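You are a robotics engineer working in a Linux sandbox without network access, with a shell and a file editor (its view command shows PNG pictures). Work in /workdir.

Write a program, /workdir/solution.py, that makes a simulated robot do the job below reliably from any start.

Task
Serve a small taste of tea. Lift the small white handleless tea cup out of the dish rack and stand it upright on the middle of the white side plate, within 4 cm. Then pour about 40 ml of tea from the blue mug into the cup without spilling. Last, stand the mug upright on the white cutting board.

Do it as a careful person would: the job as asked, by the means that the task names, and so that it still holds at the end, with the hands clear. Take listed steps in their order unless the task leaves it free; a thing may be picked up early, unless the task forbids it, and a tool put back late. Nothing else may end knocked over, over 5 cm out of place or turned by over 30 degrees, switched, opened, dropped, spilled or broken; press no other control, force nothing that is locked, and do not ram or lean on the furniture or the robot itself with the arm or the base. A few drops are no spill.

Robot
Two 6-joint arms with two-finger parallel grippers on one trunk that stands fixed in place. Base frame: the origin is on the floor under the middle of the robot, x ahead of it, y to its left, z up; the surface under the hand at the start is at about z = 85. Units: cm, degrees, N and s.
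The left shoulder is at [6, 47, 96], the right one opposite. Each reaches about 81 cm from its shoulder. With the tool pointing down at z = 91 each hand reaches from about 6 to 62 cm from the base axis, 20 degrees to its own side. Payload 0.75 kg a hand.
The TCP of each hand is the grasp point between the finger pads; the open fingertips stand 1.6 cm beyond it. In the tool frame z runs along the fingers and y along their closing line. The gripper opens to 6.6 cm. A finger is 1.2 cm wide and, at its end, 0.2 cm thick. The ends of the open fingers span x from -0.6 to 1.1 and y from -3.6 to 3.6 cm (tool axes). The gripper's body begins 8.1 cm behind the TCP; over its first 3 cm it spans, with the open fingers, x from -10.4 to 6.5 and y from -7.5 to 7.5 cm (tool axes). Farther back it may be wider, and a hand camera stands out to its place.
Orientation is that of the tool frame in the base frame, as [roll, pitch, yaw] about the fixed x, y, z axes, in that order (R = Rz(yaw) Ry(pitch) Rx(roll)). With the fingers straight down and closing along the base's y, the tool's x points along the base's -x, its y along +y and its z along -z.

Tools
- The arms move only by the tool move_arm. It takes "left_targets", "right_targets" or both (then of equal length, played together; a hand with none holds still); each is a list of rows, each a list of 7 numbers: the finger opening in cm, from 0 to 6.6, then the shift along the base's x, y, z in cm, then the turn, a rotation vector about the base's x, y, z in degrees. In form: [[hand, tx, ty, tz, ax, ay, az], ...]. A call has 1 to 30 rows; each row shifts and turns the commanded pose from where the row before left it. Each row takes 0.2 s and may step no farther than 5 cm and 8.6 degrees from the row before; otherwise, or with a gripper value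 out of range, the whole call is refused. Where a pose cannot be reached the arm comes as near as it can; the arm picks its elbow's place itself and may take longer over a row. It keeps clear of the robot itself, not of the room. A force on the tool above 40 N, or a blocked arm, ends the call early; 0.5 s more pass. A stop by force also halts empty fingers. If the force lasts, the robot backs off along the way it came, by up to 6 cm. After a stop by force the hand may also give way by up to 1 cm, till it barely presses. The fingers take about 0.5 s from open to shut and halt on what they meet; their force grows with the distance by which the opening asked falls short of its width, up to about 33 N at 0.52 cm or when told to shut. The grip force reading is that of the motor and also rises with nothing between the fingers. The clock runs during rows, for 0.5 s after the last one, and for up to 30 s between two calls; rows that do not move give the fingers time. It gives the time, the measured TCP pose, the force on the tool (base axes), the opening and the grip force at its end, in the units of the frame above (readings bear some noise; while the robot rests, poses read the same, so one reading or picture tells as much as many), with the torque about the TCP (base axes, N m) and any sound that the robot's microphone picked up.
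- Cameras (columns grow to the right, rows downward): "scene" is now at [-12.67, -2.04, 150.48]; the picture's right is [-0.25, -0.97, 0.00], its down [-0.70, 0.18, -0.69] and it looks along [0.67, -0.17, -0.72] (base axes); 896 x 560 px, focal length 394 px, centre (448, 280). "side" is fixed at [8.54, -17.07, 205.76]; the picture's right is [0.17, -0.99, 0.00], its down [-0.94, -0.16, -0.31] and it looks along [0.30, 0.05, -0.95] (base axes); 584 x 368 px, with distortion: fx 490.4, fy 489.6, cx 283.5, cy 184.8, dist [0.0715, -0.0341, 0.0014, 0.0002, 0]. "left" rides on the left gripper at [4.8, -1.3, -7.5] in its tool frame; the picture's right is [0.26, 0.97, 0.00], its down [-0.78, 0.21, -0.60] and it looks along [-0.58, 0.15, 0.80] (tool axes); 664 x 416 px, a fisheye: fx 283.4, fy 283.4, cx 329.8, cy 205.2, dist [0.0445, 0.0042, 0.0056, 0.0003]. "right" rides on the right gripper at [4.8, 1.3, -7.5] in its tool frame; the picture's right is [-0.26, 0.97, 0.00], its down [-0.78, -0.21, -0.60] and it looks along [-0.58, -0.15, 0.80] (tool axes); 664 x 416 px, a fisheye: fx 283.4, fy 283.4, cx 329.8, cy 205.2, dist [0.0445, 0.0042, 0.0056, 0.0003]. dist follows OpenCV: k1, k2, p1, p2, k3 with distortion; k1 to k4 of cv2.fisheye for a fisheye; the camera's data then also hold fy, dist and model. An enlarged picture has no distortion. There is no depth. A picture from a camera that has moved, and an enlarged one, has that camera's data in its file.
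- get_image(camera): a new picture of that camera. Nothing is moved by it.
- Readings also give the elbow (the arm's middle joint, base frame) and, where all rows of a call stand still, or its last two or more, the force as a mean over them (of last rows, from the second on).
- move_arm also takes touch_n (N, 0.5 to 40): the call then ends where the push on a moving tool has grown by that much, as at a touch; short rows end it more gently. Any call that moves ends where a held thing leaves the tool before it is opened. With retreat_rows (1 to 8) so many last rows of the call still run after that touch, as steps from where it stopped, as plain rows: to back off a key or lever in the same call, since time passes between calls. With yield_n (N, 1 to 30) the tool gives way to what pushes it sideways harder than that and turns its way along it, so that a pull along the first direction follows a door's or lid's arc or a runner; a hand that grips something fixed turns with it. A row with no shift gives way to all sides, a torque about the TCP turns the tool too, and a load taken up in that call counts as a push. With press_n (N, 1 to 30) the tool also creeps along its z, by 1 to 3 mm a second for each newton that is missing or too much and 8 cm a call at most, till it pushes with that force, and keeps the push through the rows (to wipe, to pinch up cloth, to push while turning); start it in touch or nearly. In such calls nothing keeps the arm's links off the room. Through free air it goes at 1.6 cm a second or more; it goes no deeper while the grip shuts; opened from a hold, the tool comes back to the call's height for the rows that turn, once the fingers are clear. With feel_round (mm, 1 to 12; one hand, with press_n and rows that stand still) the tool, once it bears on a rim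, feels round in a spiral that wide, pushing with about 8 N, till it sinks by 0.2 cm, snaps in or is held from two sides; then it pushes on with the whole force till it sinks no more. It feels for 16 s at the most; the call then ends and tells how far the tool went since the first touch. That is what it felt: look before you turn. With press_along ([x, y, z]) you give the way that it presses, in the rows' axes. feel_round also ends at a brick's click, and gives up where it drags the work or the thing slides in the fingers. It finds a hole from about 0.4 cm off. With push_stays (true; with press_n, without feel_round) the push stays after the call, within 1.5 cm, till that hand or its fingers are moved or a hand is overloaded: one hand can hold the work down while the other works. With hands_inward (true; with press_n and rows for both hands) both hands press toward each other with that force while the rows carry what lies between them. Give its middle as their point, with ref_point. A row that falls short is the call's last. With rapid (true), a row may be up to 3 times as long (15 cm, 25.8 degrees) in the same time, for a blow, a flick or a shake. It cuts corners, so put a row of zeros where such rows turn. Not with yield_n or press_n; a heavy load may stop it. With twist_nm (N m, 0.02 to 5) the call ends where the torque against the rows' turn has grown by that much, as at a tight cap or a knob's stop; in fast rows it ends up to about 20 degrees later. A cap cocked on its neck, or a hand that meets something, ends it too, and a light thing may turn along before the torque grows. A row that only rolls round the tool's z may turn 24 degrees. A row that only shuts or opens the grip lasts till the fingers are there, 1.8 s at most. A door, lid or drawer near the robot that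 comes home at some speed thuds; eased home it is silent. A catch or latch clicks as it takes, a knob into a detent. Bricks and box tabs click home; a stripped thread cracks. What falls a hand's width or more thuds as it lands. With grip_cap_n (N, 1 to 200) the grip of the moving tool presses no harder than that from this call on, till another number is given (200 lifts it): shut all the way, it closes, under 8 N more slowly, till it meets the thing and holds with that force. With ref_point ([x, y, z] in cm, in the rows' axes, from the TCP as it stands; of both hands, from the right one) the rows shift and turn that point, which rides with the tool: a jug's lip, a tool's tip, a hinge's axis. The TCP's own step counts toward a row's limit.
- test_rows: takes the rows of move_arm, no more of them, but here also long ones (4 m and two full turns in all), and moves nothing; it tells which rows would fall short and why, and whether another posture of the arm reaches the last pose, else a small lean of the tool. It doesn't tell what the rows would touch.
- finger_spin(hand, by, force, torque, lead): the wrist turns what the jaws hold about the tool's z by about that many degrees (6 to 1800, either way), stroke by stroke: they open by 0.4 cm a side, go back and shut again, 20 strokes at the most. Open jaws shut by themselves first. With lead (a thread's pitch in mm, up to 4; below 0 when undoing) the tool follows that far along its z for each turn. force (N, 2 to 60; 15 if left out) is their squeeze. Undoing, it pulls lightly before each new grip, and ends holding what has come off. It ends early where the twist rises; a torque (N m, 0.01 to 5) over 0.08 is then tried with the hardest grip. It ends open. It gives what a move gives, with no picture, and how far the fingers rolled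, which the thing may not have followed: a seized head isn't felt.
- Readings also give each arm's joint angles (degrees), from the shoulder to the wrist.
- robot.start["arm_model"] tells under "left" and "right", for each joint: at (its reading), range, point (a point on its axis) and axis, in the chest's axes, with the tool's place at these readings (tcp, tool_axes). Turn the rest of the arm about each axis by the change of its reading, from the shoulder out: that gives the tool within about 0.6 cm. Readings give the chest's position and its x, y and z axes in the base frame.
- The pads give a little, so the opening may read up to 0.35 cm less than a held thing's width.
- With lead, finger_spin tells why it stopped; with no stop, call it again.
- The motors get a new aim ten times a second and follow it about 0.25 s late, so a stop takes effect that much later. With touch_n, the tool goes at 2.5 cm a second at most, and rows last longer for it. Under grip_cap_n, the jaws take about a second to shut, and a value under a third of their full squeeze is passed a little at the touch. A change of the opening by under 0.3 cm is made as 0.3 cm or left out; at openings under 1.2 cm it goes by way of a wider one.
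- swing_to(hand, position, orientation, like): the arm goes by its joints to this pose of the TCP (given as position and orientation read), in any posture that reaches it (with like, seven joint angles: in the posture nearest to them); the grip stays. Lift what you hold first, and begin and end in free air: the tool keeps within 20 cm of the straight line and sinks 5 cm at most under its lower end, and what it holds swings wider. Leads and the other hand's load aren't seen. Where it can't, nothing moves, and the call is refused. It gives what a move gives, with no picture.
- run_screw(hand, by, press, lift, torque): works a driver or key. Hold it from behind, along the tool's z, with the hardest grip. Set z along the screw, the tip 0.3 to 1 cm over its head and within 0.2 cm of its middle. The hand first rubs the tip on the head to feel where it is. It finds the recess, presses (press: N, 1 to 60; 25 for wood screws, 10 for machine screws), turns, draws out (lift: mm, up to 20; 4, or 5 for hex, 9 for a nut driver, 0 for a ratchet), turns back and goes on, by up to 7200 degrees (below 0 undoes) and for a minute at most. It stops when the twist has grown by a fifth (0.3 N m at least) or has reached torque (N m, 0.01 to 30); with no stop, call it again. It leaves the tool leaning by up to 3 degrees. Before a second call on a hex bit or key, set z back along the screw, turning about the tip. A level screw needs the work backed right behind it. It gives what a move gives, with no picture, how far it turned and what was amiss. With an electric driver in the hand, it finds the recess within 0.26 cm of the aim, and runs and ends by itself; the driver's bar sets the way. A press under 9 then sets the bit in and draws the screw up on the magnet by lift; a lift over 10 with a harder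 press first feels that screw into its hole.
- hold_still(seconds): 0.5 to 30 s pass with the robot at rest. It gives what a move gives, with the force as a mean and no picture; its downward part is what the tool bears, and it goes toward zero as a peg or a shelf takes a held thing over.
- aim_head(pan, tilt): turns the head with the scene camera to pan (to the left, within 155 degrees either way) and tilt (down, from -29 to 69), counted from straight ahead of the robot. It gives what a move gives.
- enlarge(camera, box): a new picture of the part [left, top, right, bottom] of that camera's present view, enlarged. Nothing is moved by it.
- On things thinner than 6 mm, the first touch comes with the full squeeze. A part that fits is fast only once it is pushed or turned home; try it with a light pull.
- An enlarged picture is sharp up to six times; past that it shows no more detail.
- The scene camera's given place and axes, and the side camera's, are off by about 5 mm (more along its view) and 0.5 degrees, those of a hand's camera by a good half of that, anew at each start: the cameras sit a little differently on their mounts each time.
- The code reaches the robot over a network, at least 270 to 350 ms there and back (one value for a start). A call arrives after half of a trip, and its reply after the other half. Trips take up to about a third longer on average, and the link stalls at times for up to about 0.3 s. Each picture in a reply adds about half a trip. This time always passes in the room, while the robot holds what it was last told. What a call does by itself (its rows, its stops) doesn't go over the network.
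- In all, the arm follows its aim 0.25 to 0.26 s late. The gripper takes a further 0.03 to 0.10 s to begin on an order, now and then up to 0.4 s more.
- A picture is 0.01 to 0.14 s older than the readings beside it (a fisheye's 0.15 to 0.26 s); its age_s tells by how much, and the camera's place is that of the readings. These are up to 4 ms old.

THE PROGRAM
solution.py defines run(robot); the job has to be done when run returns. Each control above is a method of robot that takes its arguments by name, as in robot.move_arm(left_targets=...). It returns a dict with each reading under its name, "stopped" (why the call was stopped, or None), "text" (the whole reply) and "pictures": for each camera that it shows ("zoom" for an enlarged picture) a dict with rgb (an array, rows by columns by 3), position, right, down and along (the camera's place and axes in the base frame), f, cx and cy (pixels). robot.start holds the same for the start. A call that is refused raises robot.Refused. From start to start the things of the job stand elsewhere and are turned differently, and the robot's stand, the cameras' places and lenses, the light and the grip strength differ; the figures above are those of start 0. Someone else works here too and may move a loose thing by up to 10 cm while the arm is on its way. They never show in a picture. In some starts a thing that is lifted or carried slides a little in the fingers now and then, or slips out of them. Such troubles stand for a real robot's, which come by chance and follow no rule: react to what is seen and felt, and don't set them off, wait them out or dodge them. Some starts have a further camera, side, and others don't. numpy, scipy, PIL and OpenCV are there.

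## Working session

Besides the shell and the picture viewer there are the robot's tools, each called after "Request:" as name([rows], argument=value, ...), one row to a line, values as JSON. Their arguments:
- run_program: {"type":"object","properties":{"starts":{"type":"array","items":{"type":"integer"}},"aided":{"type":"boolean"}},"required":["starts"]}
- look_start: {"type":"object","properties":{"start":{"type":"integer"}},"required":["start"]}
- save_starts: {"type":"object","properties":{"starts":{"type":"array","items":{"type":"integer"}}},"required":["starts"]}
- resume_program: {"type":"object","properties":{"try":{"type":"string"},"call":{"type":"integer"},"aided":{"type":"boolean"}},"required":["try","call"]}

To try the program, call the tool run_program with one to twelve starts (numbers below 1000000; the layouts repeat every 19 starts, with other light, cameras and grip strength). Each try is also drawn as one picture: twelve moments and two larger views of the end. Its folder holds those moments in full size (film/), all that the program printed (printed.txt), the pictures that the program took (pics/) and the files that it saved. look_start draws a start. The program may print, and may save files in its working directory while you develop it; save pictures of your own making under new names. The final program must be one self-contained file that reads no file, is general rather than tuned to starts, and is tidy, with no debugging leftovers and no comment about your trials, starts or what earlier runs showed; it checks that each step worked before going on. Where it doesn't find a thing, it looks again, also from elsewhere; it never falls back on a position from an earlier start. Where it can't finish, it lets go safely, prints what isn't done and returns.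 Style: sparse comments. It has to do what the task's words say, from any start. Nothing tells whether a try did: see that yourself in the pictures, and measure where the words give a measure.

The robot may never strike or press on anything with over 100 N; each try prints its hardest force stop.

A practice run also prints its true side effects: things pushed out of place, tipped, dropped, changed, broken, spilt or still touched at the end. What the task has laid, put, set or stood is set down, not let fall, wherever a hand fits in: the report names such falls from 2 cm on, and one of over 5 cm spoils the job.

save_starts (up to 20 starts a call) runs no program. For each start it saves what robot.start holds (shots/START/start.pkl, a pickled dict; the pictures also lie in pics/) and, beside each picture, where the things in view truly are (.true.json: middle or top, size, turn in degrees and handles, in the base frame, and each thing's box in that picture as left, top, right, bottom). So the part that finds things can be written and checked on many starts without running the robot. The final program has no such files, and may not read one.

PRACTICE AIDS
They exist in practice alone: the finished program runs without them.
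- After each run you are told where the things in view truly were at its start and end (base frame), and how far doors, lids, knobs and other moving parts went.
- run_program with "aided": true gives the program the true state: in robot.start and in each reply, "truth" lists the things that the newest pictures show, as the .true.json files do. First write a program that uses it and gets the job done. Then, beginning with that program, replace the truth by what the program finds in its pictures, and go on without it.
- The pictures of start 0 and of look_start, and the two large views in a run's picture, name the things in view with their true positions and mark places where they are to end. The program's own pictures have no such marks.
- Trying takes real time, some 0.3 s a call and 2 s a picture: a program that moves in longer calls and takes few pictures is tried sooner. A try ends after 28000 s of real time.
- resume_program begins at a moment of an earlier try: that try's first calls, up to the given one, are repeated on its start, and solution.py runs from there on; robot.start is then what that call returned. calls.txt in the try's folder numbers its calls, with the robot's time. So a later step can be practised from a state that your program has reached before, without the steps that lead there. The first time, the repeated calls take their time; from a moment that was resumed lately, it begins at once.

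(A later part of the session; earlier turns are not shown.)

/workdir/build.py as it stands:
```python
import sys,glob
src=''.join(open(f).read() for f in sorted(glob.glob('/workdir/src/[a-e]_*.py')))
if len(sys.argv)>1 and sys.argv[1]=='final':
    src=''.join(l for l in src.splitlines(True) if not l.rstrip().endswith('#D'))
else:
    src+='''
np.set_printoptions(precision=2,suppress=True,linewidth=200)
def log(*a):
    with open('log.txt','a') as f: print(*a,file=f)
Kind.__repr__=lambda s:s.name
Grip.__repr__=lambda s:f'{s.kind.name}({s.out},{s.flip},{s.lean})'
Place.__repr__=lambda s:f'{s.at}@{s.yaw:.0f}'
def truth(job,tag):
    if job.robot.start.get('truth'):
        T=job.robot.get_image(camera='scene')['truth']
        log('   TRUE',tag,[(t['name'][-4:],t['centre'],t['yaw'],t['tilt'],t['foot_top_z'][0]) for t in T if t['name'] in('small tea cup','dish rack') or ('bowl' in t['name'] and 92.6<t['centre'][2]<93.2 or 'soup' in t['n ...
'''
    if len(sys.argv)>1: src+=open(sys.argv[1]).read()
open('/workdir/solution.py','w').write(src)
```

```bash
cd /workdir; cat src/e_job.py
```

```text
# ---------------------------------------------------------------- the job

LIFT = 4.0
CUP_GRIPS = [Grip(CUP, out, flip) for out in range(0, 360, 30) for flip in (-1, 1)]
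MUG_GRIPS = [Grip(MUG, s * out, flip) for s in (-1, 1) for out in range(60, 180, 22) for flip in (-1, 1)]
POUR_GRIPS = [Grip(MUG, s * out, -1) for s in (-1, 1) for out in (60, 75, 90, 105, 120)]
HEAD_VIEWS = (-6, 45), (-25, 50), (15, 50)


class Job:
    def __init__(self, robot):
        self.robot = robot
        self.left, self.right = self.arms = Arm(robot, 'left'), Arm(robot, 'right')
        self.world = World()
        self.view = None
        self.held = None
        self.in_mug, self.in_cup = None, 0.0
        self.lag = 0.0  # degrees of tilt that a dose needs beyond the model's

    def planner(self, arm):
        return Planner(self.world, arm)

    # ---- looking

    def glance(self):
        self.view = self.robot.get_image(camera='scene')['pictures']['scene']
        self.world['eye'] = Place(np.array(self.view['position'], float))

    def zoom(self, centre, radius):
        half = self.view['f'] * radius / norm(centre - self.view['position'])
        uv, size = project(self.view, centre), self.view['rgb'].shape[1::-1]
        box = np.r_[np.clip(uv - half, 0, np.subtract(size, 16)), np.clip(uv + half, 16, size)]
        return self.robot.enlarge(camera='scene', box=[int(v) for v in box])['pictures']['zoom']

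    def examine(self, kind, guess, span):
        """Look closely for a standing vessel near guess and note it; gives the picture and the rim as fitted."""
        guess = np.r_[guess[:2], self.world.rim_height(kind, guess)]
        pic = self.zoom(guess - UP * (kind is MUG) * 2, kind.radius + 3 + span / 2)
        rim, _, quality = fit_vessel(pic, kind, guess, UP, span, 0.3, 1)
        log('   examine', kind.name, guess, rim, round(quality, 2)) #D
        if quality < 0.35:
            return None
        eye = pic['position']
        self.world[kind.name] = Place(eye + (rim - eye) * (guess[2] - eye[2]) / (rim[2] - eye[2]))
        return pic, rim

    def locate_cup(self):
        """Search where the cup was last, then the rack, then the whole counter."""
        if 'cup' in self.world and (found := self.examine(CUP, self.world['cup'].at, 2.5)):
            return found
        areas = [(self.world['rack'].at + [8, 0, RACK_SHELF], (6, 17))]
        areas += [(np.array([38, y, COUNTER + 0.3]), (14, 17)) for y in (15, -15, -45)]
        for centre, span in areas:
            centre = centre + UP * CUP.height
            score, at, _ = search_outline(self.zoom(centre, 22), centre, span, [circles(CUP.edges)], 0.1, 0.12, 0.15)
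            log('   cup search', round(score, 2), at) #D
            if score > 0.3 and (found := self.examine(CUP, at, 1.2)):
                return found
        return None

    def locate_mug(self):
        score, place = find_mug(self.view)
        found = score > 0.4 and self.examine(MUG, place.at, 1.5)
        if found:
            self.world['mug'].yaw = find_handle(*found)
            tea, seen = read_tea(found[0], MUG, found[1])
            self.in_mug = tea if seen else self.in_mug
            log('   mug', self.world['mug'], 'tea', round(tea, 1), seen) #D
        return found

    def locate_furnishings(self):
        """Update the plate, board and rack where they show; gives the names of those that don't."""
        missing = []
        for name, find, least in (('plate', find_plate, 0.5), ('board', find_board, 0.5), ('rack', find_rack, 0.45)):
            score, place = find(self.view)
            log('  ', name, round(score, 2), place) #D
            if score > least:
                self.world[name] = place
            else:
                missing.append(name)
        return missing

    def survey(self):
        for arm in self.arms:
            self.park(arm)
        for pan, tilt in HEAD_VIEWS:
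            self.robot.aim_head(pan=pan, tilt=tilt)
            self.glance()
            missing = self.locate_furnishings()
            if not missing:
                mug, cup = self.locate_mug(), self.locate_cup()
                missing = [name for name, found in (('mug', mug), ('cup', cup)) if not found]
            if not missing:
                if self.in_cup:
                    self.read_cup(*cup)
                return
        raise Setback('not found: ' + ', '.join(missing))

    def read_cup(self, pic, rim):
        tea, seen = read_tea(pic, CUP, rim)
        log('   cup holds', round(tea, 1), seen) #D
        self.in_cup = tea if seen else min(self.in_cup, tea)
        return seen

    def sight(self, arm, kind):
        """Find the vessel with the hand's camera and correct the arm's frame by it."""
        place = self.world[kind.name]
        rim, normal, quality = fit_vessel(arm.picture(), kind, place.at + arm.offset, UP, 3, 2, 5)
        log('   sight', kind.name, rim - place.at, normal * 57.3, round(quality, 2)) #D
        if quality < 0.5 or angle_between(normal, UP) > 14:
            raise Setback(f'the {kind.name} is not where it was')
        rim = arm.position + align(normal, UP) @ (rim - arm.position)
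        before, arm.offset = arm.offset, rim - place.at
        log('   offset', arm.offset) #D
        if apart(before, arm.offset) > 2.6:
            arm.offset = (before + arm.offset) / 2
            raise Setback(f'the {kind.name} has shifted')
        return shifted_by(place, arm.offset)

    # ---- moving

    def park(self, arm):
        home = arm.shoulder + [19, 1.5 * arm.hand, 16]
        if norm(arm.position - home) < 5:
            return
        pose = home, Grip(CUP, 90).axes
        if not self.world.complete():
            arm.go([pose], 3.5, 4)
            return
        if arm.position[0] > self.world['rack'].at[0]:
            clear = np.r_[arm.position[:2], COUNTER + RACK_RAIL + 6]
            arm.go([(clear, arm.axes), (clear - [10, 0, 0], arm.axes)], 1, 2, limit=Arm.REACH)
        here, back = arm.position, unit((home - arm.position) * [1, 1, 0])
        ways = [[(here + UP * max(0, COUNTER + z - here[2]) + back * d, arm.axes), pose]
                for z, d in ((18, 3), (22, 6), (18, 0), (14, 6))]
        arm.run(self.planner(arm).roomiest(ways, 3.5), 4)

    def reach(self, arm, pose, lead):
        """Bring the open hand to the pose by way of a point lead away from it."""
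        position, axes = pose
        back = unit((arm.shoulder - position) * [1, 1, 0])
        ways = [[(position + lead + back * d + UP * h, axes), pose] for d, h in ((0, 0), (6, 2), (14, 4))]
        arm.opening = 6.6
        arm.run(self.planner(arm).roomiest(ways, 3), 0.8)

    def clasp(self, arm, grip, place, lead):
        """Close on the vessel's wall; gives the vessel's place as the hand then has it."""
        position, axes = grip.upright(place)
        arm.opening = grip.opening
        arm.go([(position + lead, axes)], 1.2, 0.25, limit=Arm.REACH - 0.8)
        miss = arm.run(arm.route([(position, axes)], 0.7, limit=Arm.REACH), 0.3, corrections=1)
        if miss[2] < -1.5:
            arm.go([(position + lead, axes)], 1, 1, limit=Arm.REACH)
            raise Setback(f'the fingers did not get down over the wall of the {grip.kind.name}')
        arm.grip(0)
        arm.leaning[:] = 0
        self.held = arm, grip
        log('   gap', arm.gap, arm.position - position) #D
        return shifted_by(place, arm.position - position)

    def check_held(self, arm, grip):
        if grip.lean:
            holding = 0.2 < arm.gap < 1.6
        else:
            centre, normal = arm.position + arm.axes @ grip.rim, arm.axes @ grip.axes[2]
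            rim, found, quality = fit_vessel(arm.picture(), grip.kind, centre, normal, 1.2, 1, 6)
            log('   held', (rim - centre) @ arm.axes, found @ arm.axes * 57.3, round(quality, 2), arm.gap) #D
            holding = quality > 0.25 or (grip.kind is MUG and arm.gap > 0.25)
        if not holding:
            self.held = None
            raise Setback(f'the {grip.kind.name} is not in the hand')

    def take(self, arm, grip):
        place = shifted_by(self.world[grip.kind.name], arm.offset)
        self.reach(arm, grip.upright(place, 6), UP * 4)
        place = self.clasp(arm, grip, self.sight(arm, grip.kind), UP * 4.4)
        arm.go([grip.upright(place, LIFT)], 0.6, 0.5, grip.rim)
        self.check_held(arm, grip)

    def take_from_rack(self):
        """Reach in at a slant between the tiers, pinch the cup's side and draw it out over the rail."""
        arm, slant, inward = self.right, 42, heading(0)

        def slanted(place):
            for lean in range(42, 59):
                grip = Grip(CUP, slant + 90, 1, lean)
                if arm.stretch(*grip.upright(place)) < Arm.REACH:
                    return grip
            raise Setback('the cup is too deep in the rack')
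        place = shifted_by(self.world['cup'], arm.offset)
        look = place.at + UP * 4.5 - heading(slant) * 4, slanted(place).axes
        self.reach(arm, look, UP * 2 - inward * 10)
        place = self.sight(arm, CUP)
        grip = slanted(place)
        place = self.clasp(arm, grip, place, UP * 3.5 - heading(slant) * 1.2)
        # The cup's foot swings forward in this grip, so back off from its neighbours while lifting.
        place, lift = shifted_by(place, -heading(slant) * 0.9), RACK_RAIL - RACK_SHELF + 1
        arm.go([grip.upright(place, 2), grip.upright(place, lift)], 0.8, 0.2, grip.foot, Arm.REACH - 0.6)
        truth(self, 'lifted') #D
        self.check_held(arm, grip)
        out = self.world['cup'].at[0] - self.world['rack'].at[0] + CUP.radius + 2
        arm.go([grip.upright(shifted_by(place, -inward * out), lift + 0.3)], 1, 1, grip.foot, Arm.REACH - 0.6)
        truth(self, 'drawn') #D
        self.check_held(arm, grip)
        return grip

    def goals(self, arm, kind, final=True):
        """Where this arm may stand the vessel, as (cost, place): its final place, or one for the other arm."""
        other = self.planner(self.right if arm is self.left else self.left)
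        if not final:
            return self.planner(self.left).handovers(MUG, (-105, -90, -75, 75, 90, 105), arm)
        support = self.world['plate' if kind is CUP else 'board'].at
        at = np.r_[support[:2], self.world.rim_height(kind, support)]
        if kind is CUP:  # the pouring hand needs room in front of the rack
            at[0] -= np.clip(at[0] + 12.5 - self.world['rack'].at[0], 0, 1.3)
        short = unit((arm.shoulder - at) * [1, 1, 0])
        options = [(2 * d, Place(at + short * d, yaw)) for d in (0, 1) for yaw in range(0, 360, 10 if kind is CUP else 30)]
        if kind is CUP:
            return options + [(cost, replace(place, yaw=yaw)) for cost, place in other.handovers(CUP, (0,), arm)[:60]
                              for yaw in range(0, 360, 15)]
        return options + other.handovers(MUG, (-150, -110, -70, 70, 110, 150, 180), arm)

    def put(self, arm, grip, final=True):
        """Carry the vessel to its goal, see that nothing has moved meanwhile, and set it down."""
        for _ in range(4):
            cost, goal, qs = self.planner(arm).carry(grip, self.goals(arm, grip.kind, final), arm.joints)
            log('carry', grip, round(cost, 1), goal) #D
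            arm.run(qs, 0.4)
            before = dict(self.world)
            self.glance()
            self.locate_furnishings()
            if all(apart(before[name].at, self.world[name].at) < 1.5 for name in ('plate', 'board')):
                break
        self.check_held(arm, grip)
        if not arm.lower(4.5):
            raise Setback(f'the {grip.kind.name} met nothing to stand on')
        self.world[grip.kind.name] = goal
        self.release(arm, grip)

    def release(self, arm, grip):
        arm.grip(grip.opening)
        arm.leaning[:] = 0
        self.held = None
        back = unit(arm.axes[:, 2] * [1, 1, 0]) * -1.5 if grip.lean else 0
        arm.go([(arm.position + UP * 6 + back, arm.axes)], 1, 1.5)

    def transfer(self, kind, grips, final=True):
        plans = []
        for arm in self.arms:
            planner, goals = self.planner(arm), self.goals(arm, kind, final)
            plans.append((*planner.pinch(kind, grips, lambda grip, q: planner.carry(grip, goals, q)), arm))
        cost, grip, arm = min(plans, key=lambda plan: plan[0])
        log('transfer', [(round(p[0], 1), p[1] and (p[1].out, p[1].flip)) for p in plans]) #D
        if not grip:
            raise Setback(f'no way to move the {kind.name}')
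        self.take(arm, grip)
        self.put(arm, grip, final)

    # ---- pouring

    def measure_lip(self, arm, grip):
        """The mug's lip relative to the cup's rim, and its tilt, from the head's camera and the hand's."""
        found = self.examine(CUP, self.world['cup'].at, 2)
        if not found:
            raise Setback('the cup is not where it was')
        cup, hand_pic = self.world['cup'].at, arm.picture()
        rim, normal = arm.position + arm.axes @ grip.rim, arm.axes @ grip.axes[2]
        held, held_normal, quality = fit_vessel(hand_pic, MUG, rim, normal, 1.2, 1, 6)
        log('   held', (held - rim) @ arm.axes, held_normal @ arm.axes * 57.3, round(quality, 2), arm.gap, 'tilt read', round(angle_between(normal, UP), 1), 'hand', round(angle_between(held_normal, UP), 1)) #D
        if quality > 0.3:
            rim, normal = held, held_normal
        # Each estimate of mug minus cup, with its weights
        estimates = [(rim - arm.offset - cup, np.eye(3) / 1.0 ** 2)]
        below, _, quality = fit_rim(hand_pic, whiteness(hand_pic), cup + arm.offset, UP, CUP.edges[1:], 2, 1.5, 4)
        log('   by arm', estimates[0][0], 'by hand cam', rim - below, round(quality, 2)) #D
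        if quality > 0.25:
            estimates.append((rim - below - UP * 0.8, np.diag([0.5, 0.5, 1.0]) @ np.diag([8, 8, 1.0])))
        pic = self.zoom(cup + UP * 4, 9)

        def fused():
            return np.linalg.solve(sum(w for _, w in estimates), sum(w @ d for d, w in estimates))
        fits = [fit_vessel(pic, MUG, cup + fused(), rot_z(turn) @ normal, 2, 0.7, 5) for turn in (0, -4, 4)]
        seen, seen_normal, quality = max(fits, key=lambda fit: fit[2])
        for f in fits: log('   by head', f[0] - cup, 'tilt', round(angle_between(f[1], UP), 1), 'az', round(bearing(f[1]), 1), round(f[2], 2)) #D
        if quality > 0.35:
            view = unit(seen - pic['position'])
            estimates.append((seen - cup, 25 * np.eye(3) - 24 * np.outer(view, view)))
            normal = seen_normal
        downhill = unit(normal * normal[2] - UP)
        return fused() + downhill * (MUG.radius - 0.1), angle_between(normal, UP)

    def pour(self, grip):
        arm = self.left
        self.take(arm, grip)
        planner = self.planner(arm)
        _, azimuth, qs = planner.approach(grip, arm.joints)
        arm.run(qs, 0.6)
        for _ in range(3):
            before = self.world['cup'].at
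            self.glance()
            self.locate_furnishings()
            if not self.locate_cup():
                raise Setback('the cup is out of sight')
            if apart(before, self.world['cup'].at) < 1.5:
                break
            arm.go([planner.standoff(grip, azimuth)], 1.2, 0.6, grip.rim)
        if self.cup_miss() > 3.3:
            raise Setback('the cup is off the middle of the plate')

        spout = UP * lip_height(READY_TILT)
        shift, tilt = arm.offset + UP * 0.8, READY_TILT
        for _ in range(5):
            for _ in range(4):
                arm.go([grip.pouring(self.world['cup'].at + shift, azimuth, READY_TILT)], 0.8, 0.3, grip.rim)
                lip, tilt = self.measure_lip(arm, grip)
                miss = spout - lip
                log('lip miss', miss, 'tilt', round(tilt, 1)) #D
                if norm(miss[:2]) < 0.5 and -0.7 < miss[2] < 0.4:
                    break
                shift = shift + miss
            else:
                raise Setback('the lip would not line up with the cup')
            wanted = SERVING - self.in_cup if self.in_cup > 0.4 * SERVING else 0.78 * SERVING - self.in_cup
            peak = dose_peak(self.in_mug, wanted) + self.lag
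            cup, before = self.world['cup'].at + shift, self.in_cup
            self.in_cup += wanted
            arm.trace([grip.pouring(cup, azimuth, t)
                       for t in [READY_TILT, *dose_tilts(READY_TILT, peak - tilt + READY_TILT)]])
            arm.send([np.zeros(6)] * 12)
            found = self.examine(CUP, self.world['cup'].at, 1)
            if not found:
                raise Setback('the cup is out of sight')
            self.read_cup(*found)
            poured = max(self.in_cup - before, 0.5)
            log('DOSE tea', round(self.in_mug, 1), 'wanted', round(wanted, 1), 'peak', round(peak, 1), 'tilt', round(tilt, 1), 'poured', round(poured, 1), 'total', round(self.in_cup, 1), 'lag', round(peak - dose_peak(self.in_mug, poured), 1)) #D
            self.lag = peak - dose_peak(self.in_mug, poured)
            self.in_mug -= poured
            if self.served():
                break
        ways = [[planner.standoff(grip, azimuth), behind] for behind in planner.behind(grip, azimuth)]
        arm.run(planner.roomiest(ways, 1.2, grip), 1)
        self.put(arm, grip)

    # ---- order of work

    def cup_miss(self):
        return apart(self.world['cup'].at, self.world['plate'].at)

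    def served(self):
        return self.in_cup > SERVING - 4

    def remaining(self):
        known = self.world.complete()
        steps = (('the cup on the middle of the plate', known and self.cup_miss() < (3.3 if self.in_cup else 2.7)),
                 ('the tea in the cup', self.served()),
                 ('the mug on the board', known and self.world.on_board(self.world['mug'].at, MUG.radius + 1.5)))
        return [step for step, done in steps if not done]

    def advance(self):
        step = self.remaining()[0]
        log('STEP', step) #D
        if 'plate' in step:
            if self.world.in_rack(self.world['cup'].at):
                self.put(self.right, self.take_from_rack())
            else:
                self.transfer(CUP, CUP_GRIPS)
        elif 'tea' in step:
            planner = self.planner(self.left)
            cost, grip = planner.pinch(MUG, POUR_GRIPS, planner.approach)
            log('pour plan', round(cost, 1), grip) #D
            if grip and self.in_mug:
                self.pour(grip)
            else:
                self.transfer(MUG, MUG_GRIPS, final=False)
        else:
            self.transfer(MUG, MUG_GRIPS)

    def let_go(self):
        """Stand whatever is held in a safe place."""
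        if not self.held:
            return
        arm, grip = self.held
        try:
            self.check_held(arm, grip)
            self.put(arm, grip, final=grip.kind is CUP or self.served())
        except Setback:
            if self.held:
                rim, turn = arm.position + arm.axes @ grip.rim, arm.axes @ grip.axes.T
                arm.go([grip.pose(rim, align(turn[:, 2], UP) @ turn)], 1, 1, grip.rim, Arm.REACH)
                arm.lower(rim[2] - grip.kind.height - COUNTER + 3)
                self.release(arm, grip)


def run(robot):
    job = Job(robot)
    for _ in range(14):
        try:
            job.let_go()
            job.survey()
            if not job.remaining():
                print(f'Done: about {job.in_cup:.0f} ml in the cup.')
                return
            job.advance()
        except (Setback, robot.Refused) as setback:
            print('Setback:', setback)
            log('SETBACK', setback) #D
    print('Not done:', ', '.join(job.remaining()))
```

```bash
cd /workdir; cat dry.py; cat dry0.py; cat ed.py; cat tv6.py; cat x3.py; ls runs
```

```text
import sys,pickle,json,time
import numpy as np
import solution as S
from solution import *
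VERB='-v' in sys.argv
S.log=(lambda *a:print('     ',*a)) if VERB else (lambda *a:None)
def layout(i):
    s=pickle.load(open(f'shots/{i}/start.pkl','rb')); T={}
    for c in s['pictures']:
        for t in json.load(open(f'shots/{i}/pics/000_{c}.true.json'))['things']: T.setdefault(t['name'],t)
    m=np.array(T['mug']['centre'])-1.9*heading(T['mug']['yaw']); m[2]=94.5
    c=np.array(T['small tea cup']['centre']); c[2]=96.7
    W=dict(mug=Place(m,T['mug']['yaw']),cup=Place(c),plate=Place(np.r_[T['side plate']['top'][:2],87]),board=Place(np.array(T['board']['top']),T['board']['yaw']),rack=Place(np.array([51.5,c[1]+3.3,85])),eye=Place(np.array([-12.5,0,150.5])))
    s.pop('pictures'); return s,W
class R:
    Refused=ZeroDivisionError
def setq(a,q):
    P,A=a.forward(q); a.reading=dict(a.reading); a.reading[a.side+'_joint angles']=np.insert(q*a.signs,2,0); a.reading[a.side+'_position']=P
    a.reading[a.side+'_orientation']=Rotation.from_matrix(A).as_euler('xyz',degrees=True); a.reading[a.side+'_opening']=.5
ROWS=[0]; JOB=[None]; WORST=[]
def follow(a,qs):
    ROWS[0]+=len(qs); j=JOB[0]
    if len(qs)>9 and 'rack' in j.world and not(j.held and j.world.in_rack(a.position)) and not j.world.in_rack(a.forward(qs[-1])[0]):
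        WORST.append((float(round(j.planner(a).room(qs[1:-2],a.opening,j.held and j.held[1]),1)),sys._getframe(2).f_code.co_name,sys._getframe(3).f_code.co_name,len(j.story)))
    setq(a,qs[-1])
S.truth=lambda *a:None
Arm.follow=follow; Arm.send=lambda a,rows:None; Arm.trace=lambda a,p:None
def lower(a,most): a.go([(a.position-UP*2,a.axes)],1,1); return True
Arm.lower=lower
class J(Job):
    def survey(s):
        for a in s.arms: s.park(a)
        s.world.update(s.W); s.W={}; s.in_mug=s.in_mug or 70
    def glance(s): pass
    def locate_furnishings(s): return []
    def locate_cup(s): return True
    def examine(s,*a): return 1,1
    def read_cup(s,*a): s.in_cup=40
    def sight(s,arm,kind): return shifted_by(s.world[kind.name],arm.offset)
    def check_held(s,*a): pass
    def measure_lip(s,arm,grip): return UP*lip_height(60),60
    def release(s,arm,grip):
        g=s.world[grip.kind.name]; s.story.append(f'{arm.side[0]}:{grip.kind.name}({grip.out},{grip.flip}{",L%d"%grip.lean if grip.lean else ""})->{g.at[0]:.0f},{g.at[1]:.0f}@{wrap(g.yaw):.0f}'); Job.release(s,arm,grip)
args=[a for a in sys.argv[1:] if a[0]!='-']
jit=[a for a in sys.argv if a.startswith('-j')]
rng=np.random.default_rng(int(jit[0][2:]) if jit else 0)
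for i in map(int,args) if args else range(19):
    R.start,W=layout(i); j=J(R); j.W=W; j.story=[]; JOB[0]=j; ROWS[0]=0; WORST.clear(); t=time.time()
    if jit:
        e=rng.uniform(-1,1,3)*[1.5,1,0]
        for k in W: W[k].at=W[k].at+e
        for a in j.arms: a.offset=-e+rng.uniform(-1,1,3)*[.8,.8,.8]
    try:
        for k in range(8):
            j.survey()
            if not j.remaining(): break
            j.advance()
    except Setback as e:
        import traceback; j.story.append(f'SETBACK {e} '+str([(f.name,f.lineno) for f in traceback.extract_tb(e.__traceback__)][2:]))
    print(i,' '.join(j.story),'rows',ROWS[0],'room',min(WORST,default=0),f'{time.time()-t:.0f}s',j.remaining() or '')
import sys,pickle,json,time
import numpy as np
import solution as S
from solution import *
def layout(i):
    s=pickle.load(open(f'shots/{i}/start.pkl','rb')); T={}
    for c in s['pictures']:
        for t in json.load(open(f'shots/{i}/pics/000_{c}.true.json'))['things']: T.setdefault(t['name'],t)
    m=np.array(T['mug']['centre'])-1.9*heading(T['mug']['yaw']); m[2]=94.5
    c=np.array(T['small tea cup']['centre']); c[2]=96.7
    W=dict(mug=Place(m,T['mug']['yaw']),cup=Place(c),plate=Place(np.r_[T['side plate']['top'][:2],87]),board=Place(np.array(T['board']['top']),T['board']['yaw']),rack=Place(np.array([51.5,c[1]+3.3,85])),eye=Place(np.array([-12.5,0,150.5])))
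    s.pop('pictures'); return s,W
class R:
def sub(f,*pairs):
    s=open(f).read()
    for a,b in zip(pairs[::2],pairs[1::2]):
        assert s.count(a)==1,(f,a,s.count(a)); s=s.replace(a,b)
    open(f,'w').write(s)
def between(f,a,b,new):
    s=open(f).read(); i=s.index(a); j=s.index(b,i) if b else len(s); open(f,'w').write(s[:i]+new+s[j:])
import numpy as np, dev, json
from solution import *
from dry0 import layout
for i in range(19):
    s,W=layout(i); out=[]
    for cam in ('right',):
        pic=dev.load(f'shots/{i}/pics/000_{cam}.png')
        for n,f in (('plate',find_plate),('board',find_board),('rack',find_rack),('mug',find_mug)):
            sc,p=f(pic); out.append(f'{n} {sc:.2f} {apart(p.at,W[n].at):.1f}')
    print(i,np.round(pic['position']),' | '.join(out))

PAR=[2.5,.4,1.0,2.2]
def _pt(s): return heading(s.out)*PAR[0]+heading(s.out-90)*PAR[1]-UP*(PAR[2]-(s.lean-42)*.037) if s.lean else np.zeros(3)
Grip.point=property(_pt); Grip.opening=property(lambda s:PAR[3])
def run(robot):
    job=Job(robot); job.survey(); arm=job.right; slant=42
    def cup():
        t=[t for t in robot.get_image(camera='right')['truth'] if t['name']=='small tea cup']
        t=t or [t for t in robot.get_image(camera='scene')['truth'] if t['name']=='small tea cup']
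        return t[0]
    sets=[(2.5,.4,1,2.2),(2.1,.4,1.5,3),(2.5,.9,1.2,2.2),(2.1,.9,1.5,3),(2.5,0,1,2.2),(2.1,.5,1.1,3)]
    sets=sets[int(arm.reading['right_position'][0]*100)%6:]+sets
    for k,par in enumerate(sets[:6]):
        PAR[:]=par
        def slanted(place):
            for lean in range(42,59):
                grip=Grip(CUP,slant+90,1,lean)
                if arm.stretch(*grip.upright(place))<Arm.REACH: return grip
        place=shifted_by(job.world['cup'],arm.offset)
        look=place.at+UP*4.5-heading(slant)*4,slanted(place).axes
        if k==0: job.reach(arm,look,UP*2-heading(0)*10)
        else: arm.opening=6.6; arm.go([look],1,.8)
        c0=cup()
        try: place=job.sight(arm,CUP)
        except Setback: place=job.sight(arm,CUP)
        off=place.at-np.array(c0['centre'])-UP*3.5
        grip=slanted(place)
        try: p2=job.clasp(arm,grip,place,UP*3.5-heading(slant)*1.2)
        except Setback: log('RES',par,'blocked'); continue
        g0=arm.gap; c1=cup()
        arm.go([grip.upright(p2,1.5),grip.upright(shifted_by(p2,-heading(slant)*.6),3.5)],.8,.4,grip.foot,Arm.REACH-.6)
        c2=cup(); rel=(arm.position-off-c2['centre'])@rot_z(slant)
        log('RES',par,'L',grip.lean,'dz',round(p2.at[2]-place.at[2],2),'gap',g0,arm.gap,'tilt',c1['tilt'],c2['tilt'],'yaw',wrap(c2['yaw']-c0['yaw']),'tcp-centre',rel.round(1),'d',round(norm(rel[[0,2]]),1))
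        arm.go([grip.upright(p2,1)],.6,.4,grip.foot,Arm.REACH); arm.lower(2.5); job.release(arm,grip)
002_start0
003_start0
004_start0
005_start0
006_start0
006_start1
006_start2
007_start0
008_start0
009_start0
010_start0
011_start0
012_start0
012_start1
012_start10
012_start11
012_start2
012_start3
012_start4
012_start5
012_start6
012_start7
012_start8
012_start9
013_start0
014_start0
015_start0
016_start0
017_start0
018_start0
019_start0
019_start1
019_start14
019_start18
020_start0
020_start4
021_start0
022_start0
022_start12
022_start15
022_start2
022_start8
022_start9
023_start0
023_start1
023_start10
023_start15
023_start2
023_start3
023_start4
023_start5
023_start6
023_start7
023_start8
023_start9
024_start1
024_start11
024_start12
024_start15
024_start34
024_start7
025_start0
025_start11
025_start12
025_start15
025_start20
025_start7
```

```bash
cd /workdir; ls runs/024_start12; grep -v sunk runs/024_start12/log.txt | cut -c1-210 | head -120
```

```text
calls.txt
film
film.png
log.txt
pics
printed.txt
solution.py
left at [ 24.81  48.47 111.75] miss [0.18 0.03 0.23] corr 0 q [  4 -31 107   0 104   4] gap 6.59 t 1.5
right at [ 25.1  -48.93 111.83] miss [-0.11  0.43  0.15] corr 0 q [ -5 -30 107  -1 104  -5] gap 6.59 t 4.8
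   plate 1.0 [40. 10. 87.]@0
   board 0.96 [ 35.5 -39.   86.1]@100
   rack 0.94 [51.   -0.75 85.  ]@0
   examine mug [ 36.  -10.   94.5] [35.99 -9.87 94.43] 0.9
   mug [35.93 -9.86 94.5 ]@72 tea 62.7 True
   cup search 0.74 [57.5  -3.45 96.7 ]
   examine cup [57.5  -3.45 96.7 ] [58.   -3.52 96.31] 0.96
STEP the cup on the middle of the plate
right at [ 54.49  -5.76 101.09] miss [ 0.04 -0.42  0.11] corr 0 q [40 31 65  2 42 -3] gap 6.59 t 14.2
   sight cup [ 0.89  0.33 -0.51] [-0.6   1.24 57.28] 0.67
   offset [ 0.84  0.43 -0.5 ]
right at [56.12 -1.65 98.8 ] miss [-0.04 -0.1  -0.1 ] corr 0 q [42 41 51  0 46  0] gap 2.2 t 17.2
right at [57.06 -0.75 95.71] miss [-0.09 -0.2  -0.51] corr 0 q [42 45 50  0 42  0] gap 2.2 t 20.8
   gap 1.19 [0.11 0.17 0.48]
right at [ 55.98  -1.71 103.02] miss [0.12 0.07 0.27] corr 2 q [42 38 49  0 47  0] gap 0.86 t 33.9
   TRUE lifted [(' cup', [57.2, -3.3, 100.6], -82.0, 8, 96.6), ('rack', [63.0, 0.7, 106.0], -90.0, 0, 85.0), ('bowl', [60.2, 6.5, 97.8], -90.0, 0, 95.1), ('bowl', [60.3, -12.8, 92.8], -90.0, 0, 89.7)]
right at [ 44.79  -1.14 104.05] miss [ 0.02 -0.24 -0.47] corr 0 q [ 52  22  73 -11  43  15] gap 0.4 t 38.0
   TRUE drawn [(' cup', [46.8, -2.2, 101.6], -68.0, 18, 97.1), ('bowl', [60.2, 6.5, 97.8], -90.0, 0, 95.1), ('rack', [63.0, 0.7, 106.0], -90.0, 0, 85.0), ('bowl', [60.3, -12.8, 92.8], -90.0, 0, 89.7)]
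carry cup(132,1,42) 1.0 [38.7 10.  92.6]@20
right at [37.64 11.89 93.03] miss [-0.12  0.07  0.07] corr 1 q [62 41 62  0 35 -1] gap 0.4 t 43.9
   plate 0.83 [40.25 10.25 87.  ]@0
   board 0.51 [ 35.5 -38.5  86.1]@100
   rack 0.6 [51.5  -0.75 85.  ]@0
right at [36.97 10.43 98.39] miss [-0.03  0.09 -0.07] corr 1 q [62 35 62  0 41 -1] gap 2.2 t 59.3
right at [ 24.8  -48.39 112.61] miss [ 0.19 -0.11 -0.63] corr 0 q [ -4 -31 106   0 105  -4] gap 2.2 t 64.4
   plate 1.0 [40.25 10.   87.  ]@0
   board 0.96 [ 35.5 -39.   86.1]@100
   rack 0.94 [51.   -0.75 85.  ]@0
   examine mug [36.  -9.5 94.5] [36.06 -9.88 94.35] 0.94
   mug [35.93 -9.85 94.5 ]@72 tea 61.6 True
   examine cup [38.7 10.  92.6] [39.11 10.75 92.29] 0.83
STEP the tea in the cup
pour plan inf None
transfer [(inf, None), (np.float64(22.4), (60, 1))]
right at [34.36 -6.72 97.62] miss [-0.03  0.01  0.18] corr 0 q [55 28 67  0 85 13] gap 6.59 t 74.5
   sight mug [ 0.21  0.06 -0.13] [ 0.15 -0.4  57.3 ] 0.8
   offset [ 0.21  0.04 -0.1 ]
right at [33.9  -7.11 96.47] miss [-0.2   0.01  0.13] corr 0 q [55 27 69  0 84 13] gap 2.99 t 76.6
right at [33.63 -7.22 92.44] miss [ 0.07  0.12 -0.24] corr 0 q [55 28 76  0 76 13] gap 2.99 t 79.1
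   gap 0.36 [-0.09 -0.07  0.19]
right at [33.61 -7.21 96.11] miss [0.   0.04 0.28] corr 1 q [55 27 70  0 83 13] gap 0.36 t 84.5
   held [ 0.14 -0.22  0.42] [ -1.8   -1.07 -57.26] 0.53 0.36
carry mug(60,1,0.0) 22.5 [29.19 -3.   94.5 ]@190
right at [28.02 -6.41 94.56] miss [ 0.12  0.02 -0.36] corr 0 q [ 61  23  80   1  78 -99] gap 0.36 t 92.4
   plate 0.88 [40.5  10.25 87.  ]@0
   board 0.79 [ 35.5 -39.   86.1]@100
   rack 0.58 [50.75 12.75 85.  ]@0
   held [ 0.   -0.22  0.55] [ -1.29  -1.53 -57.27] 0.44 0.36
right at [27.38 -6.6  97.14] miss [0.21 0.25 1.3 ] corr 0 q [ 61  23  75   2  85 -99] gap 2.95 t 112.0
right at [ 24.7  -48.62 112.44] miss [ 0.29  0.12 -0.46] corr 0 q [ -5 -31 106   0 105  -5] gap 2.95 t 117.9
   plate 1.0 [40.25 10.25 87.  ]@0
   board 0.97 [ 35.5 -39.   86.1]@100
   rack 0.94 [51.   -0.75 85.  ]@0
   examine mug [29.5 -3.5 94.5] [29.57 -3.43 94.51] 0.95
   mug [29.58 -3.43 94.5 ]@-176 tea 61.6 True
   examine cup [38.84 10.69 92.6 ] [39.14 10.76 92.26] 0.83
STEP the tea in the cup
pour plan 1.6 mug(-75,-1,0.0)
left at [28.57 -0.22 98.14] miss [-0.18  0.24  0.16] corr 0 q [-64  36  52   0  93  97] gap 6.59 t 129.7
   sight mug [-0.02 -0.18  0.24] [-4.07  0.03 57.16] 0.78
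   offset [-0.27 -0.18  0.18]
left at [28.32 -0.13 96.87] miss [-0.2  -0.02  0.01] corr 2 q [-65  35  55   0  90  96] gap 2.99 t 134.3
left at [28.01 -0.28 92.56] miss [ 0.11  0.13 -0.08] corr 0 q [-65  36  62   0  82  96] gap 2.99 t 136.8
   gap 0.5 [-0.15 -0.17 -0.  ]
left at [27.91 -0.43 96.13] miss [0.06 0.11 0.35] corr 1 q [-65  36  56   0  89  96] gap 0.47 t 142.2
   held [0.13 0.08 0.09] [ -3.57   2.21 -57.15] 0.44 0.47
left at [ 39.21   2.58 102.9 ] miss [-0.07 -0.2   0.4 ] corr 0 q [-46  13  93 -38  34 -39] gap 0.43 t 155.2
   plate 0.79 [40. 10. 87.]@0
   board 0.97 [ 35.5 -39.   86.1]@100
   rack 0.74 [51.25 -0.5  85.  ]@0
   examine cup [38.84 10.69 92.6 ] [39.11 10.76 92.29] 0.76
left at [ 40.26   5.11 102.25] miss [ 0.01  0.04 -0.03] corr 0 q [-41  10 104 -71  28  -5] gap 0.43 t 158.5
   examine cup [38.84 10.69 92.6 ] [39.07 10.75 92.34] 0.62
   held [ 0.05 -0.1   0.2 ] [ -2.22   0.79 -57.25] 0.45 0.43 tilt read 60.0 hand 60.8
   by arm [ 0.56 -2.09  7.39] by hand cam [ 0.17 -2.61  7.52] 0.38
   by head [ 0.82 -2.15  7.88] tilt 62.7 az 103.3 0.55
   by head [ 0.82 -2.15  7.88] tilt 62.7 az 103.3 0.55
   by head [ 0.82 -2.15  7.88] tilt 62.7 az 103.3 0.55
lip miss [-0.2   0.54 -1.28] tilt 62.7
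left at [ 39.96   5.61 100.78] miss [0.12 0.08 0.16] corr 2 q [-41  10 107 -76  28   1] gap 0.43 t 164.7
   examine cup [38.84 10.7  92.6 ] [38.95 10.71 92.5 ] 0.5
   held [ 0.14 -0.07  0.28] [ -3.     0.68 -57.22] 0.44 0.43 tilt read 59.8 hand 60.5
   by arm [ 0.18 -1.65  5.88] by hand cam [ 0.01 -2.11  6.21] 0.32
   by head [ 0.57 -1.68  6.28] tilt 62.5 az 102.9 0.55
   by head [ 0.58 -1.68  6.28] tilt 62.5 az 102.8 0.55
   by head [ 0.58 -1.68  6.28] tilt 62.6 az 102.9 0.56
lip miss [0.04 0.05 0.28] tilt 62.6
   examine cup [38.86 10.69 92.6 ] [38.97 10.71 92.47] 0.45
   cup holds 31.8 True
DOSE tea 61.6 wanted 31.2 peak 81.6 tilt 62.6 poured 31.8 total 31.8 lag -0.1
left at [ 40.18   5.59 101.05] miss [-0.1   0.09 -0.11] corr 1 q [-41  10 106 -76  28   1] gap 0.4 t 177.7
   examine cup [38.85 10.68 92.6 ] [38.98 10.72 92.46] 0.5
   held [ 0.1  -0.07  0.23] [ -3.05   0.46 -57.22] 0.47 0.4 tilt read 60.1 hand 60.6
   by arm [ 0.43 -1.64  6.15] by hand cam [ 0.2  -2.19  6.67] 0.42
   by head [ 0.69 -1.73  6.71] tilt 62.7 az 102.7 0.54
   by head [ 0.7  -1.73  6.7 ] tilt 62.7 az 102.6 0.53
   by head [ 0.68 -1.73  6.72] tilt 62.7 az 102.7 0.54
lip miss [-0.15  0.1  -0.08] tilt 62.7
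   examine cup [38.85 10.7  92.6 ] [38.93 10.7  92.52] 0.47
   cup holds 41.4 True
DOSE tea 29.8 wanted 8.2 peak 82.7 tilt 62.7 poured 9.6 total 41.4 lag -0.5
left at [ 40.04  -4.93 100.04] miss [-0.09  0.09 -0.  ] corr 1 q [-55  37  51  -7  64 -71] gap 0.36 t 193.6
carry mug(-75,-1,0.0) 23.5 [29.67 -3.   94.5 ]@-188
left at [28.97  0.25 94.32] miss [0.   0.2  0.16] corr 0 q [-64  36  58   0  87 110] gap 0.36 t 205.3
   plate 0.63 [40.25 10.25 87.  ]@0
   board 0.97 [ 35.5 -39.   86.1]@100
   rack 0.32 [51. -1. 85.]@0
   held [0.13 0.04 0.33] [ -1.54   1.02 -57.27] 0.48 0.36
left at [28.68  0.28 97.35] miss [ 0.13 -0.01  1.17] corr 0 q [-64  36  53   0  93 110] gap 2.95 t 223.5
left at [ 24.91  48.73 112.15] miss [ 0.08 -0.23 -0.17] corr 0 q [  5 -30 107   0 104   5] gap 2.95 t 230.0
   plate 0.95 [40.5  10.25 87.  ]@0
   board 0.97 [ 35.5 -39.   86.1]@100
   rack 0.94 [51.  -0.5 85. ]@0
   examine mug [30.  -3.  94.5] [29.74 -3.   94.6 ] 0.9
   mug [29.82 -3.01 94.5 ]@164 tea 16.5 True
   examine cup [38.85 10.68 92.6 ] [39.18 10.78 92.22] 0.83
   cup holds 41.4 True
STEP the mug on the board
```

```bash
cd /workdir; grep -h -E "held|STEP|SETBACK|DOSE" runs/024_start{11,1,15,7,34}/log.txt | cut -c1-200; sed -i '$d' dry0.py; python3 build.py; python3 tv6.py
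```

```text
STEP the cup on the middle of the plate
SETBACK the cup has shifted
STEP the cup on the middle of the plate
STEP the cup on the middle of the plate
   held [ 0.25 -0.02 -0.02] [ -1.38   0.16 -57.28] 0.45 0.34
   held [ 0.25 -0.04  0.03] [ -1.43  -0.33 -57.28] 0.37 0.31
STEP the tea in the cup
   held [ 0.17 -0.03  0.14] [  0.23   1.66 -57.28] 0.47 0.44
   held [ 0.23 -0.12  0.83] [ -3.11   2.01 -57.18] 0.52 0.34 tilt read 60.3 hand 62.4
   held [ 0.22 -0.15  0.81] [ -2.74   1.54 -57.21] 0.48 0.34 tilt read 60.1 hand 61.7
DOSE tea 60.4 wanted 31.2 peak 81.8 tilt 58.7 poured 40.6 total 40.6 lag -2.2
   held [ 0.23 -0.19  1.44] [ -5.75   1.61 -56.99] 0.52 0.34
STEP the mug on the board
   held [ 0.83  0.18 -0.25] [  2.99   2.12 -57.18] 0.51 0.42
   held [ 0.8   0.22 -0.21] [  2.64   3.26 -57.15] 0.46 0.42
STEP the cup on the middle of the plate
STEP the tea in the cup
   held [ 0.38 -0.05 -0.15] [  0.22  -0.59 -57.3 ] 0.63 0.39
   held [ 0.48 -0.07 -0.15] [  1.7   -0.07 -57.27] 0.5 0.39
STEP the tea in the cup
   held [ 0.24 -0.18 -0.43] [  1.15  -0.65 -57.28] 0.38 0.4
SETBACK the cup is not where it was
   held [ 0.14 -0.31 -0.43] [  1.12  -1.21 -57.28] 0.47 0.4
   held [ 0.21 -0.2  -0.42] [  1.17  -1.29 -57.27] 0.5 0.41
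STEP the tea in the cup
   held [0.11 0.02 0.18] [  0.94   1.21 -57.28] 0.49 0.48
   held [ 0.03 -0.13  0.2 ] [  0.85   0.55 -57.29] 0.53 0.48 tilt read 60.5 hand 61.1
   held [ 0.05 -0.18  0.22] [  0.83   0.5  -57.29] 0.47 0.48 tilt read 59.9 hand 60.4
DOSE tea 62.7 wanted 31.2 peak 81.3 tilt 58.0 poured 26.6 total 26.6 lag 1.0
   held [ 0.09 -0.53 -0.26] [  2.51   4.68 -57.05] 0.39 0.49 tilt read 59.6 hand 64.3
DOSE tea 36.1 wanted 13.4 peak 83.9 tilt 58.3 poured 14.0 total 40.6 lag 0.8
   held [ 0.14 -0.01  0.37] [ -0.54   1.85 -57.27] 0.46 0.49
STEP the mug on the board
   held [ 0.24  0.01 -0.05] [  1.08  -2.08 -57.25] 0.49 0.45
   held [0.22 0.01 0.04] [  0.37  -1.31 -57.28] 0.55 0.44
STEP the cup on the middle of the plate
SETBACK the cup has shifted
STEP the cup on the middle of the plate
STEP the cup on the middle of the plate
   held [-0.09 -0.35 -0.15] [ -0.15  -3.47 -57.19] 0.51 0.37
   held [ 0.06 -0.26 -0.05] [ -0.14  -0.7  -57.3 ] 0.36 0.34
STEP the tea in the cup
   held [ 0.29  0.15 -0.13] [  2.64   0.8  -57.23] 0.5 0.37
   held [0.27 0.09 0.05] [  3.13   0.81 -57.21] 0.45 0.37
STEP the tea in the cup
   held [-0.29  0.05 -0.28] [ -2.95   0.67 -57.22] 0.36 0.5
   held [-0.1   0.24 -0.04] [ -1.88  -0.01 -57.27] 0.53 0.5 tilt read 60.3 hand 60.3
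   held [-0.16  0.18  0.02] [ -2.22  -0.27 -57.26] 0.51 0.5 tilt read 59.8 hand 59.6
DOSE tea 72.0 wanted 31.2 peak 79.5 tilt 61.1 poured 39.2 total 39.2 lag -1.7
   held [-0.37  0.16 -0.01] [ -1.14   1.02 -57.28] 0.5 0.5
STEP the mug on the board
   held [ 0.19  0.14 -0.02] [ -1.1    0.45 -57.29] 0.49 0.37
   held [0.23 0.1  0.03] [ -2.47  -0.11 -57.25] 0.57 0.37
STEP the cup on the middle of the plate
STEP the cup on the middle of the plate
SETBACK the cup is not where it was
STEP the cup on the middle of the plate
   held [-0.06 -0.31 -0.15] [ -2.29  -0.38 -57.25] 0.4 0.23
   held [ 0.17 -0.43 -0.27] [ -2.47   3.64 -57.13] 0.28 0.23
STEP the tea in the cup
   held [ 0.32 -0.09 -0.01] [  1.96  -0.45 -57.26] 0.5 0.55
   held [ 0.29 -0.08  0.06] [  1.39  -0.32 -57.28] 0.53 0.55
STEP the tea in the cup
   held [-0.07 -0.12  0.06] [ -2.06   1.16 -57.25] 0.44 0.43
   held [-0.07  0.04 -0.03] [ -2.05   0.49 -57.26] 0.51 0.39 tilt read 60.3 hand 60.8
   held [-0.08  0.08 -0.  ] [ -2.08   0.43 -57.26] 0.49 0.39 tilt read 60.3 hand 60.7
DOSE tea 61.6 wanted 31.2 peak 81.6 tilt 61.4 poured 28.1 total 28.1 lag 0.7
   held [-0.01  0.15  0.01] [ -2.23   0.11 -57.26] 0.47 0.35 tilt read 60.2 hand 60.3
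DOSE tea 33.5 wanted 11.9 peak 83.7 tilt 61.1 poured 12.6 total 40.6 lag 0.5
   held [0.04 0.07 0.2 ] [ -2.07   0.78 -57.26] 0.47 0.35
STEP the mug on the board
   held [-0.03  0.12  0.04] [ -4.93   1.65 -57.06] 0.62 0.47
   held [0.02 0.14 0.1 ] [ -5.27   1.77 -57.03] 0.52 0.47
STEP the cup on the middle of the plate
STEP the cup on the middle of the plate
   held [ 0.08 -0.07 -0.15] [ -0.59   0.45 -57.3 ] 0.46 0.35
   held [ 0.06 -0.12 -0.1 ] [ -0.53   0.32 -57.3 ] 0.38 0.35
STEP the tea in the cup
   held [-0.01  0.08 -0.46] [  2.84   0.35 -57.23] 0.47 0.46
   held [-0.05  0.1  -0.31] [  2.07  -0.97 -57.25] 0.45 0.46
STEP the tea in the cup
   held [ 0.22  0.14 -0.08] [ -0.58  -0.12 -57.3 ] 0.4 0.35
   held [ 0.31 -0.02 -0.01] [ -0.42   0.21 -57.3 ] 0.45 0.35 tilt read 60.1 hand 60.3
   held [0.32 0.02 0.11] [ -1.89  -0.52 -57.27] 0.53 0.35 tilt read 59.8 hand 59.3
DOSE tea 65.0 wanted 31.2 peak 80.9 tilt 60.8 poured 28.8 total 28.8 lag 0.5
   held [0.33 0.   0.09] [ -1.99  -0.81 -57.26] 0.52 0.35 tilt read 59.7 hand 58.9
DOSE tea 36.2 wanted 11.2 peak 82.7 tilt 60.5 poured 12.6 total 41.4 lag 0.1
   held [ 0.33 -0.05  0.08] [ -2.35  -0.36 -57.25] 0.53 0.37
STEP the mug on the board
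   held [-0.24  0.05 -0.04] [  1.7   -1.05 -57.27] 0.48 0.5
   held [-0.28  0.06 -0.  ] [  1.73  -0.41 -57.27] 0.53 0.5
0 [ 23. -21. 125.] plate 0.84 1.9 | board 0.79 1.4 | rack 0.23 10.9 | mug 0.70 0.5
1 [ 25. -18. 125.] plate 1.00 2.2 | board 0.89 0.7 | rack 0.27 15.9 | mug 0.63 0.7
2 [ 24. -19. 125.] plate 1.00 2.7 | board 0.61 1.0 | rack 0.37 15.4 | mug 0.90 1.2
3 [ 25. -17. 125.] plate 0.85 1.0 | board 0.54 1.9 | rack 0.35 9.8 | mug 0.64 1.3
4 [ 25. -17. 125.] plate 0.49 4.5 | board 0.67 2.0 | rack 0.36 10.7 | mug 0.83 1.8
5 [ 25. -18. 125.] plate 0.57 3.1 | board 0.73 2.5 | rack 0.32 3.0 | mug 0.81 2.4
6 [ 21. -12. 125.] plate 0.61 2.5 | board 0.64 1.4 | rack 0.53 2.9 | mug 0.80 2.1
7 [ 21. -12. 125.] plate 0.70 0.3 | board 0.57 5.9 | rack 0.44 3.0 | mug 0.77 2.9
8 [ 21. -13. 125.] plate 0.63 3.4 | board 0.59 4.7 | rack 0.64 4.6 | mug 0.67 2.3
9 [ 23. -20. 125.] plate 0.79 3.7 | board 0.70 2.7 | rack 0.46 17.9 | mug 0.75 1.9
10 [ 24. -19. 125.] plate 0.66 5.6 | board 0.49 4.7 | rack 0.48 5.7 | mug 0.79 4.7
11 [ 22. -10. 125.] plate 0.71 2.7 | board 0.61 4.4 | rack 0.48 4.3 | mug 0.87 2.4
12 [ 25. -18. 125.] plate 1.00 3.2 | board 0.70 0.3 | rack 0.30 1.8 | mug 0.60 1.6
13 [ 21. -12. 125.] plate 1.00 2.9 | board 0.62 2.3 | rack 0.35 10.1 | mug 0.82 1.9
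14 [ 23. -21. 128.] plate 0.71 4.9 | board 0.66 4.3 | rack 0.12 7.5 | mug 0.60 2.9
15 [ 21. -13. 125.] plate 0.88 3.1 | board 0.76 0.9 | rack 0.28 9.3 | mug 0.73 2.0
16 [ 25. -18. 125.] plate 0.59 3.5 | board 0.66 3.6 | rack 0.41 1.6 | mug 0.70 2.4
17 [ 25. -17. 125.] plate 0.99 2.2 | board 0.74 1.2 | rack 0.54 1.3 | mug 0.70 1.2
18 [ 21. -12. 125.] plate 0.60 1.0 | board 0.71 2.1 | rack 0.54 14.0 | mug 0.82 1.3
```

```bash
cd /workdir; grep -v sunk runs/024_start12/log.txt | cut -c1-210 | tail -n +121; cat runs/024_start12/printed.txt; grep -n -i -E "slid|slip|left the|leaves" runs/02*/calls.txt | head
```

```text
transfer [(np.float64(21.7), (-60, 1)), (np.float64(0.9), (60, 1))]
right at [27.65 -5.25 98.3 ] miss [-0.24 -0.25 -0.1 ] corr 0 q [ 63  23  73   0  84 -71] gap 6.55 t 241.0
   sight mug [-0.06  0.25 -0.03] [ 3.74 -0.51 57.18] 0.64
   offset [0.19 0.22 0.09]
right at [27.47 -5.28 96.81] miss [-0.08 -0.05 -0.02] corr 0 q [ 63  23  75   0  82 -71] gap 2.95 t 243.1
right at [27.35 -5.44 92.33] miss [0.04 0.11 0.06] corr 0 q [ 63  25  82   0  74 -71] gap 2.95 t 245.5
   gap 0.36 [-0.05 -0.12 -0.1 ]
right at [27.46 -5.31 96.3 ] miss [-0.12 -0.14 -0.01] corr 1 q [ 63  23  76   0  81 -71] gap 0.36 t 251.0
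   held [ 0.19 -0.09  0.03] [  1.34  -0.81 -57.28] 0.46 0.36
carry mug(60,1,0.0) 0.9 [ 35.5 -39.   95.6]@120
STOP stopped in row 2 (right hand): the force on the tool passed its limit at 40 N (the readings are from after the stop); the commanded pose is now the measured one [ 32.26 -38.55  96.32] 33.8
SETBACK the right arm stopped in row 2 (right hand): the force on the tool passed its limit at 40 N (the readings are from after the stop); the commanded pose is now the measured one
   held [0.23 0.04 2.63] [  6.19  -4.57 -56.78] 0.36 0.36
carry mug(60,1,0.0) 0.9 [ 35.5 -39.   95.6]@120
STOP stopped in row 2 (right hand): the force on the tool passed its limit at 40 N (the readings are from after the stop); the commanded pose is now the measured one [ 32.3  -38.54  96.29] 33.8
right at [ 32.28 -38.55  96.33] miss [-0.04 -0.02  0.05] corr 0 q [ 18 -12 122   0  70 -72] gap 0.36 t 266.6
right at [ 31.96 -38.3  101.13] miss [ 0.27 -0.03  0.54] corr 0 q [ 18 -14 114   1  82 -72] gap 3.06 t 277.0
right at [ 24.88 -48.39 111.83] miss [ 0.11 -0.11  0.15] corr 0 q [ -4 -31 107   0 103  -4] gap 3.06 t 280.9
   plate 1.0 [40. 10. 87.]@0
   board 0.83 [ 35.5 -39.   86.1]@100
   rack 0.94 [51.  -0.5 85. ]@0
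   examine mug [ 37.  -40.   95.6] [ 36.14 -39.5   95.42] 0.8
   mug [ 35.98 -39.38  95.6 ]@112 tea 110.5 False
   examine cup [38.84 10.7  92.6 ] [39.14 10.76 92.26] 0.83
   cup holds 41.4 True
Setback: the right arm stopped in row 2 (right hand): the force on the tool passed its limit at 40 N (the readings are from after the stop); the commanded pose is now the measured one
Done: about 41 ml in the cup.
```

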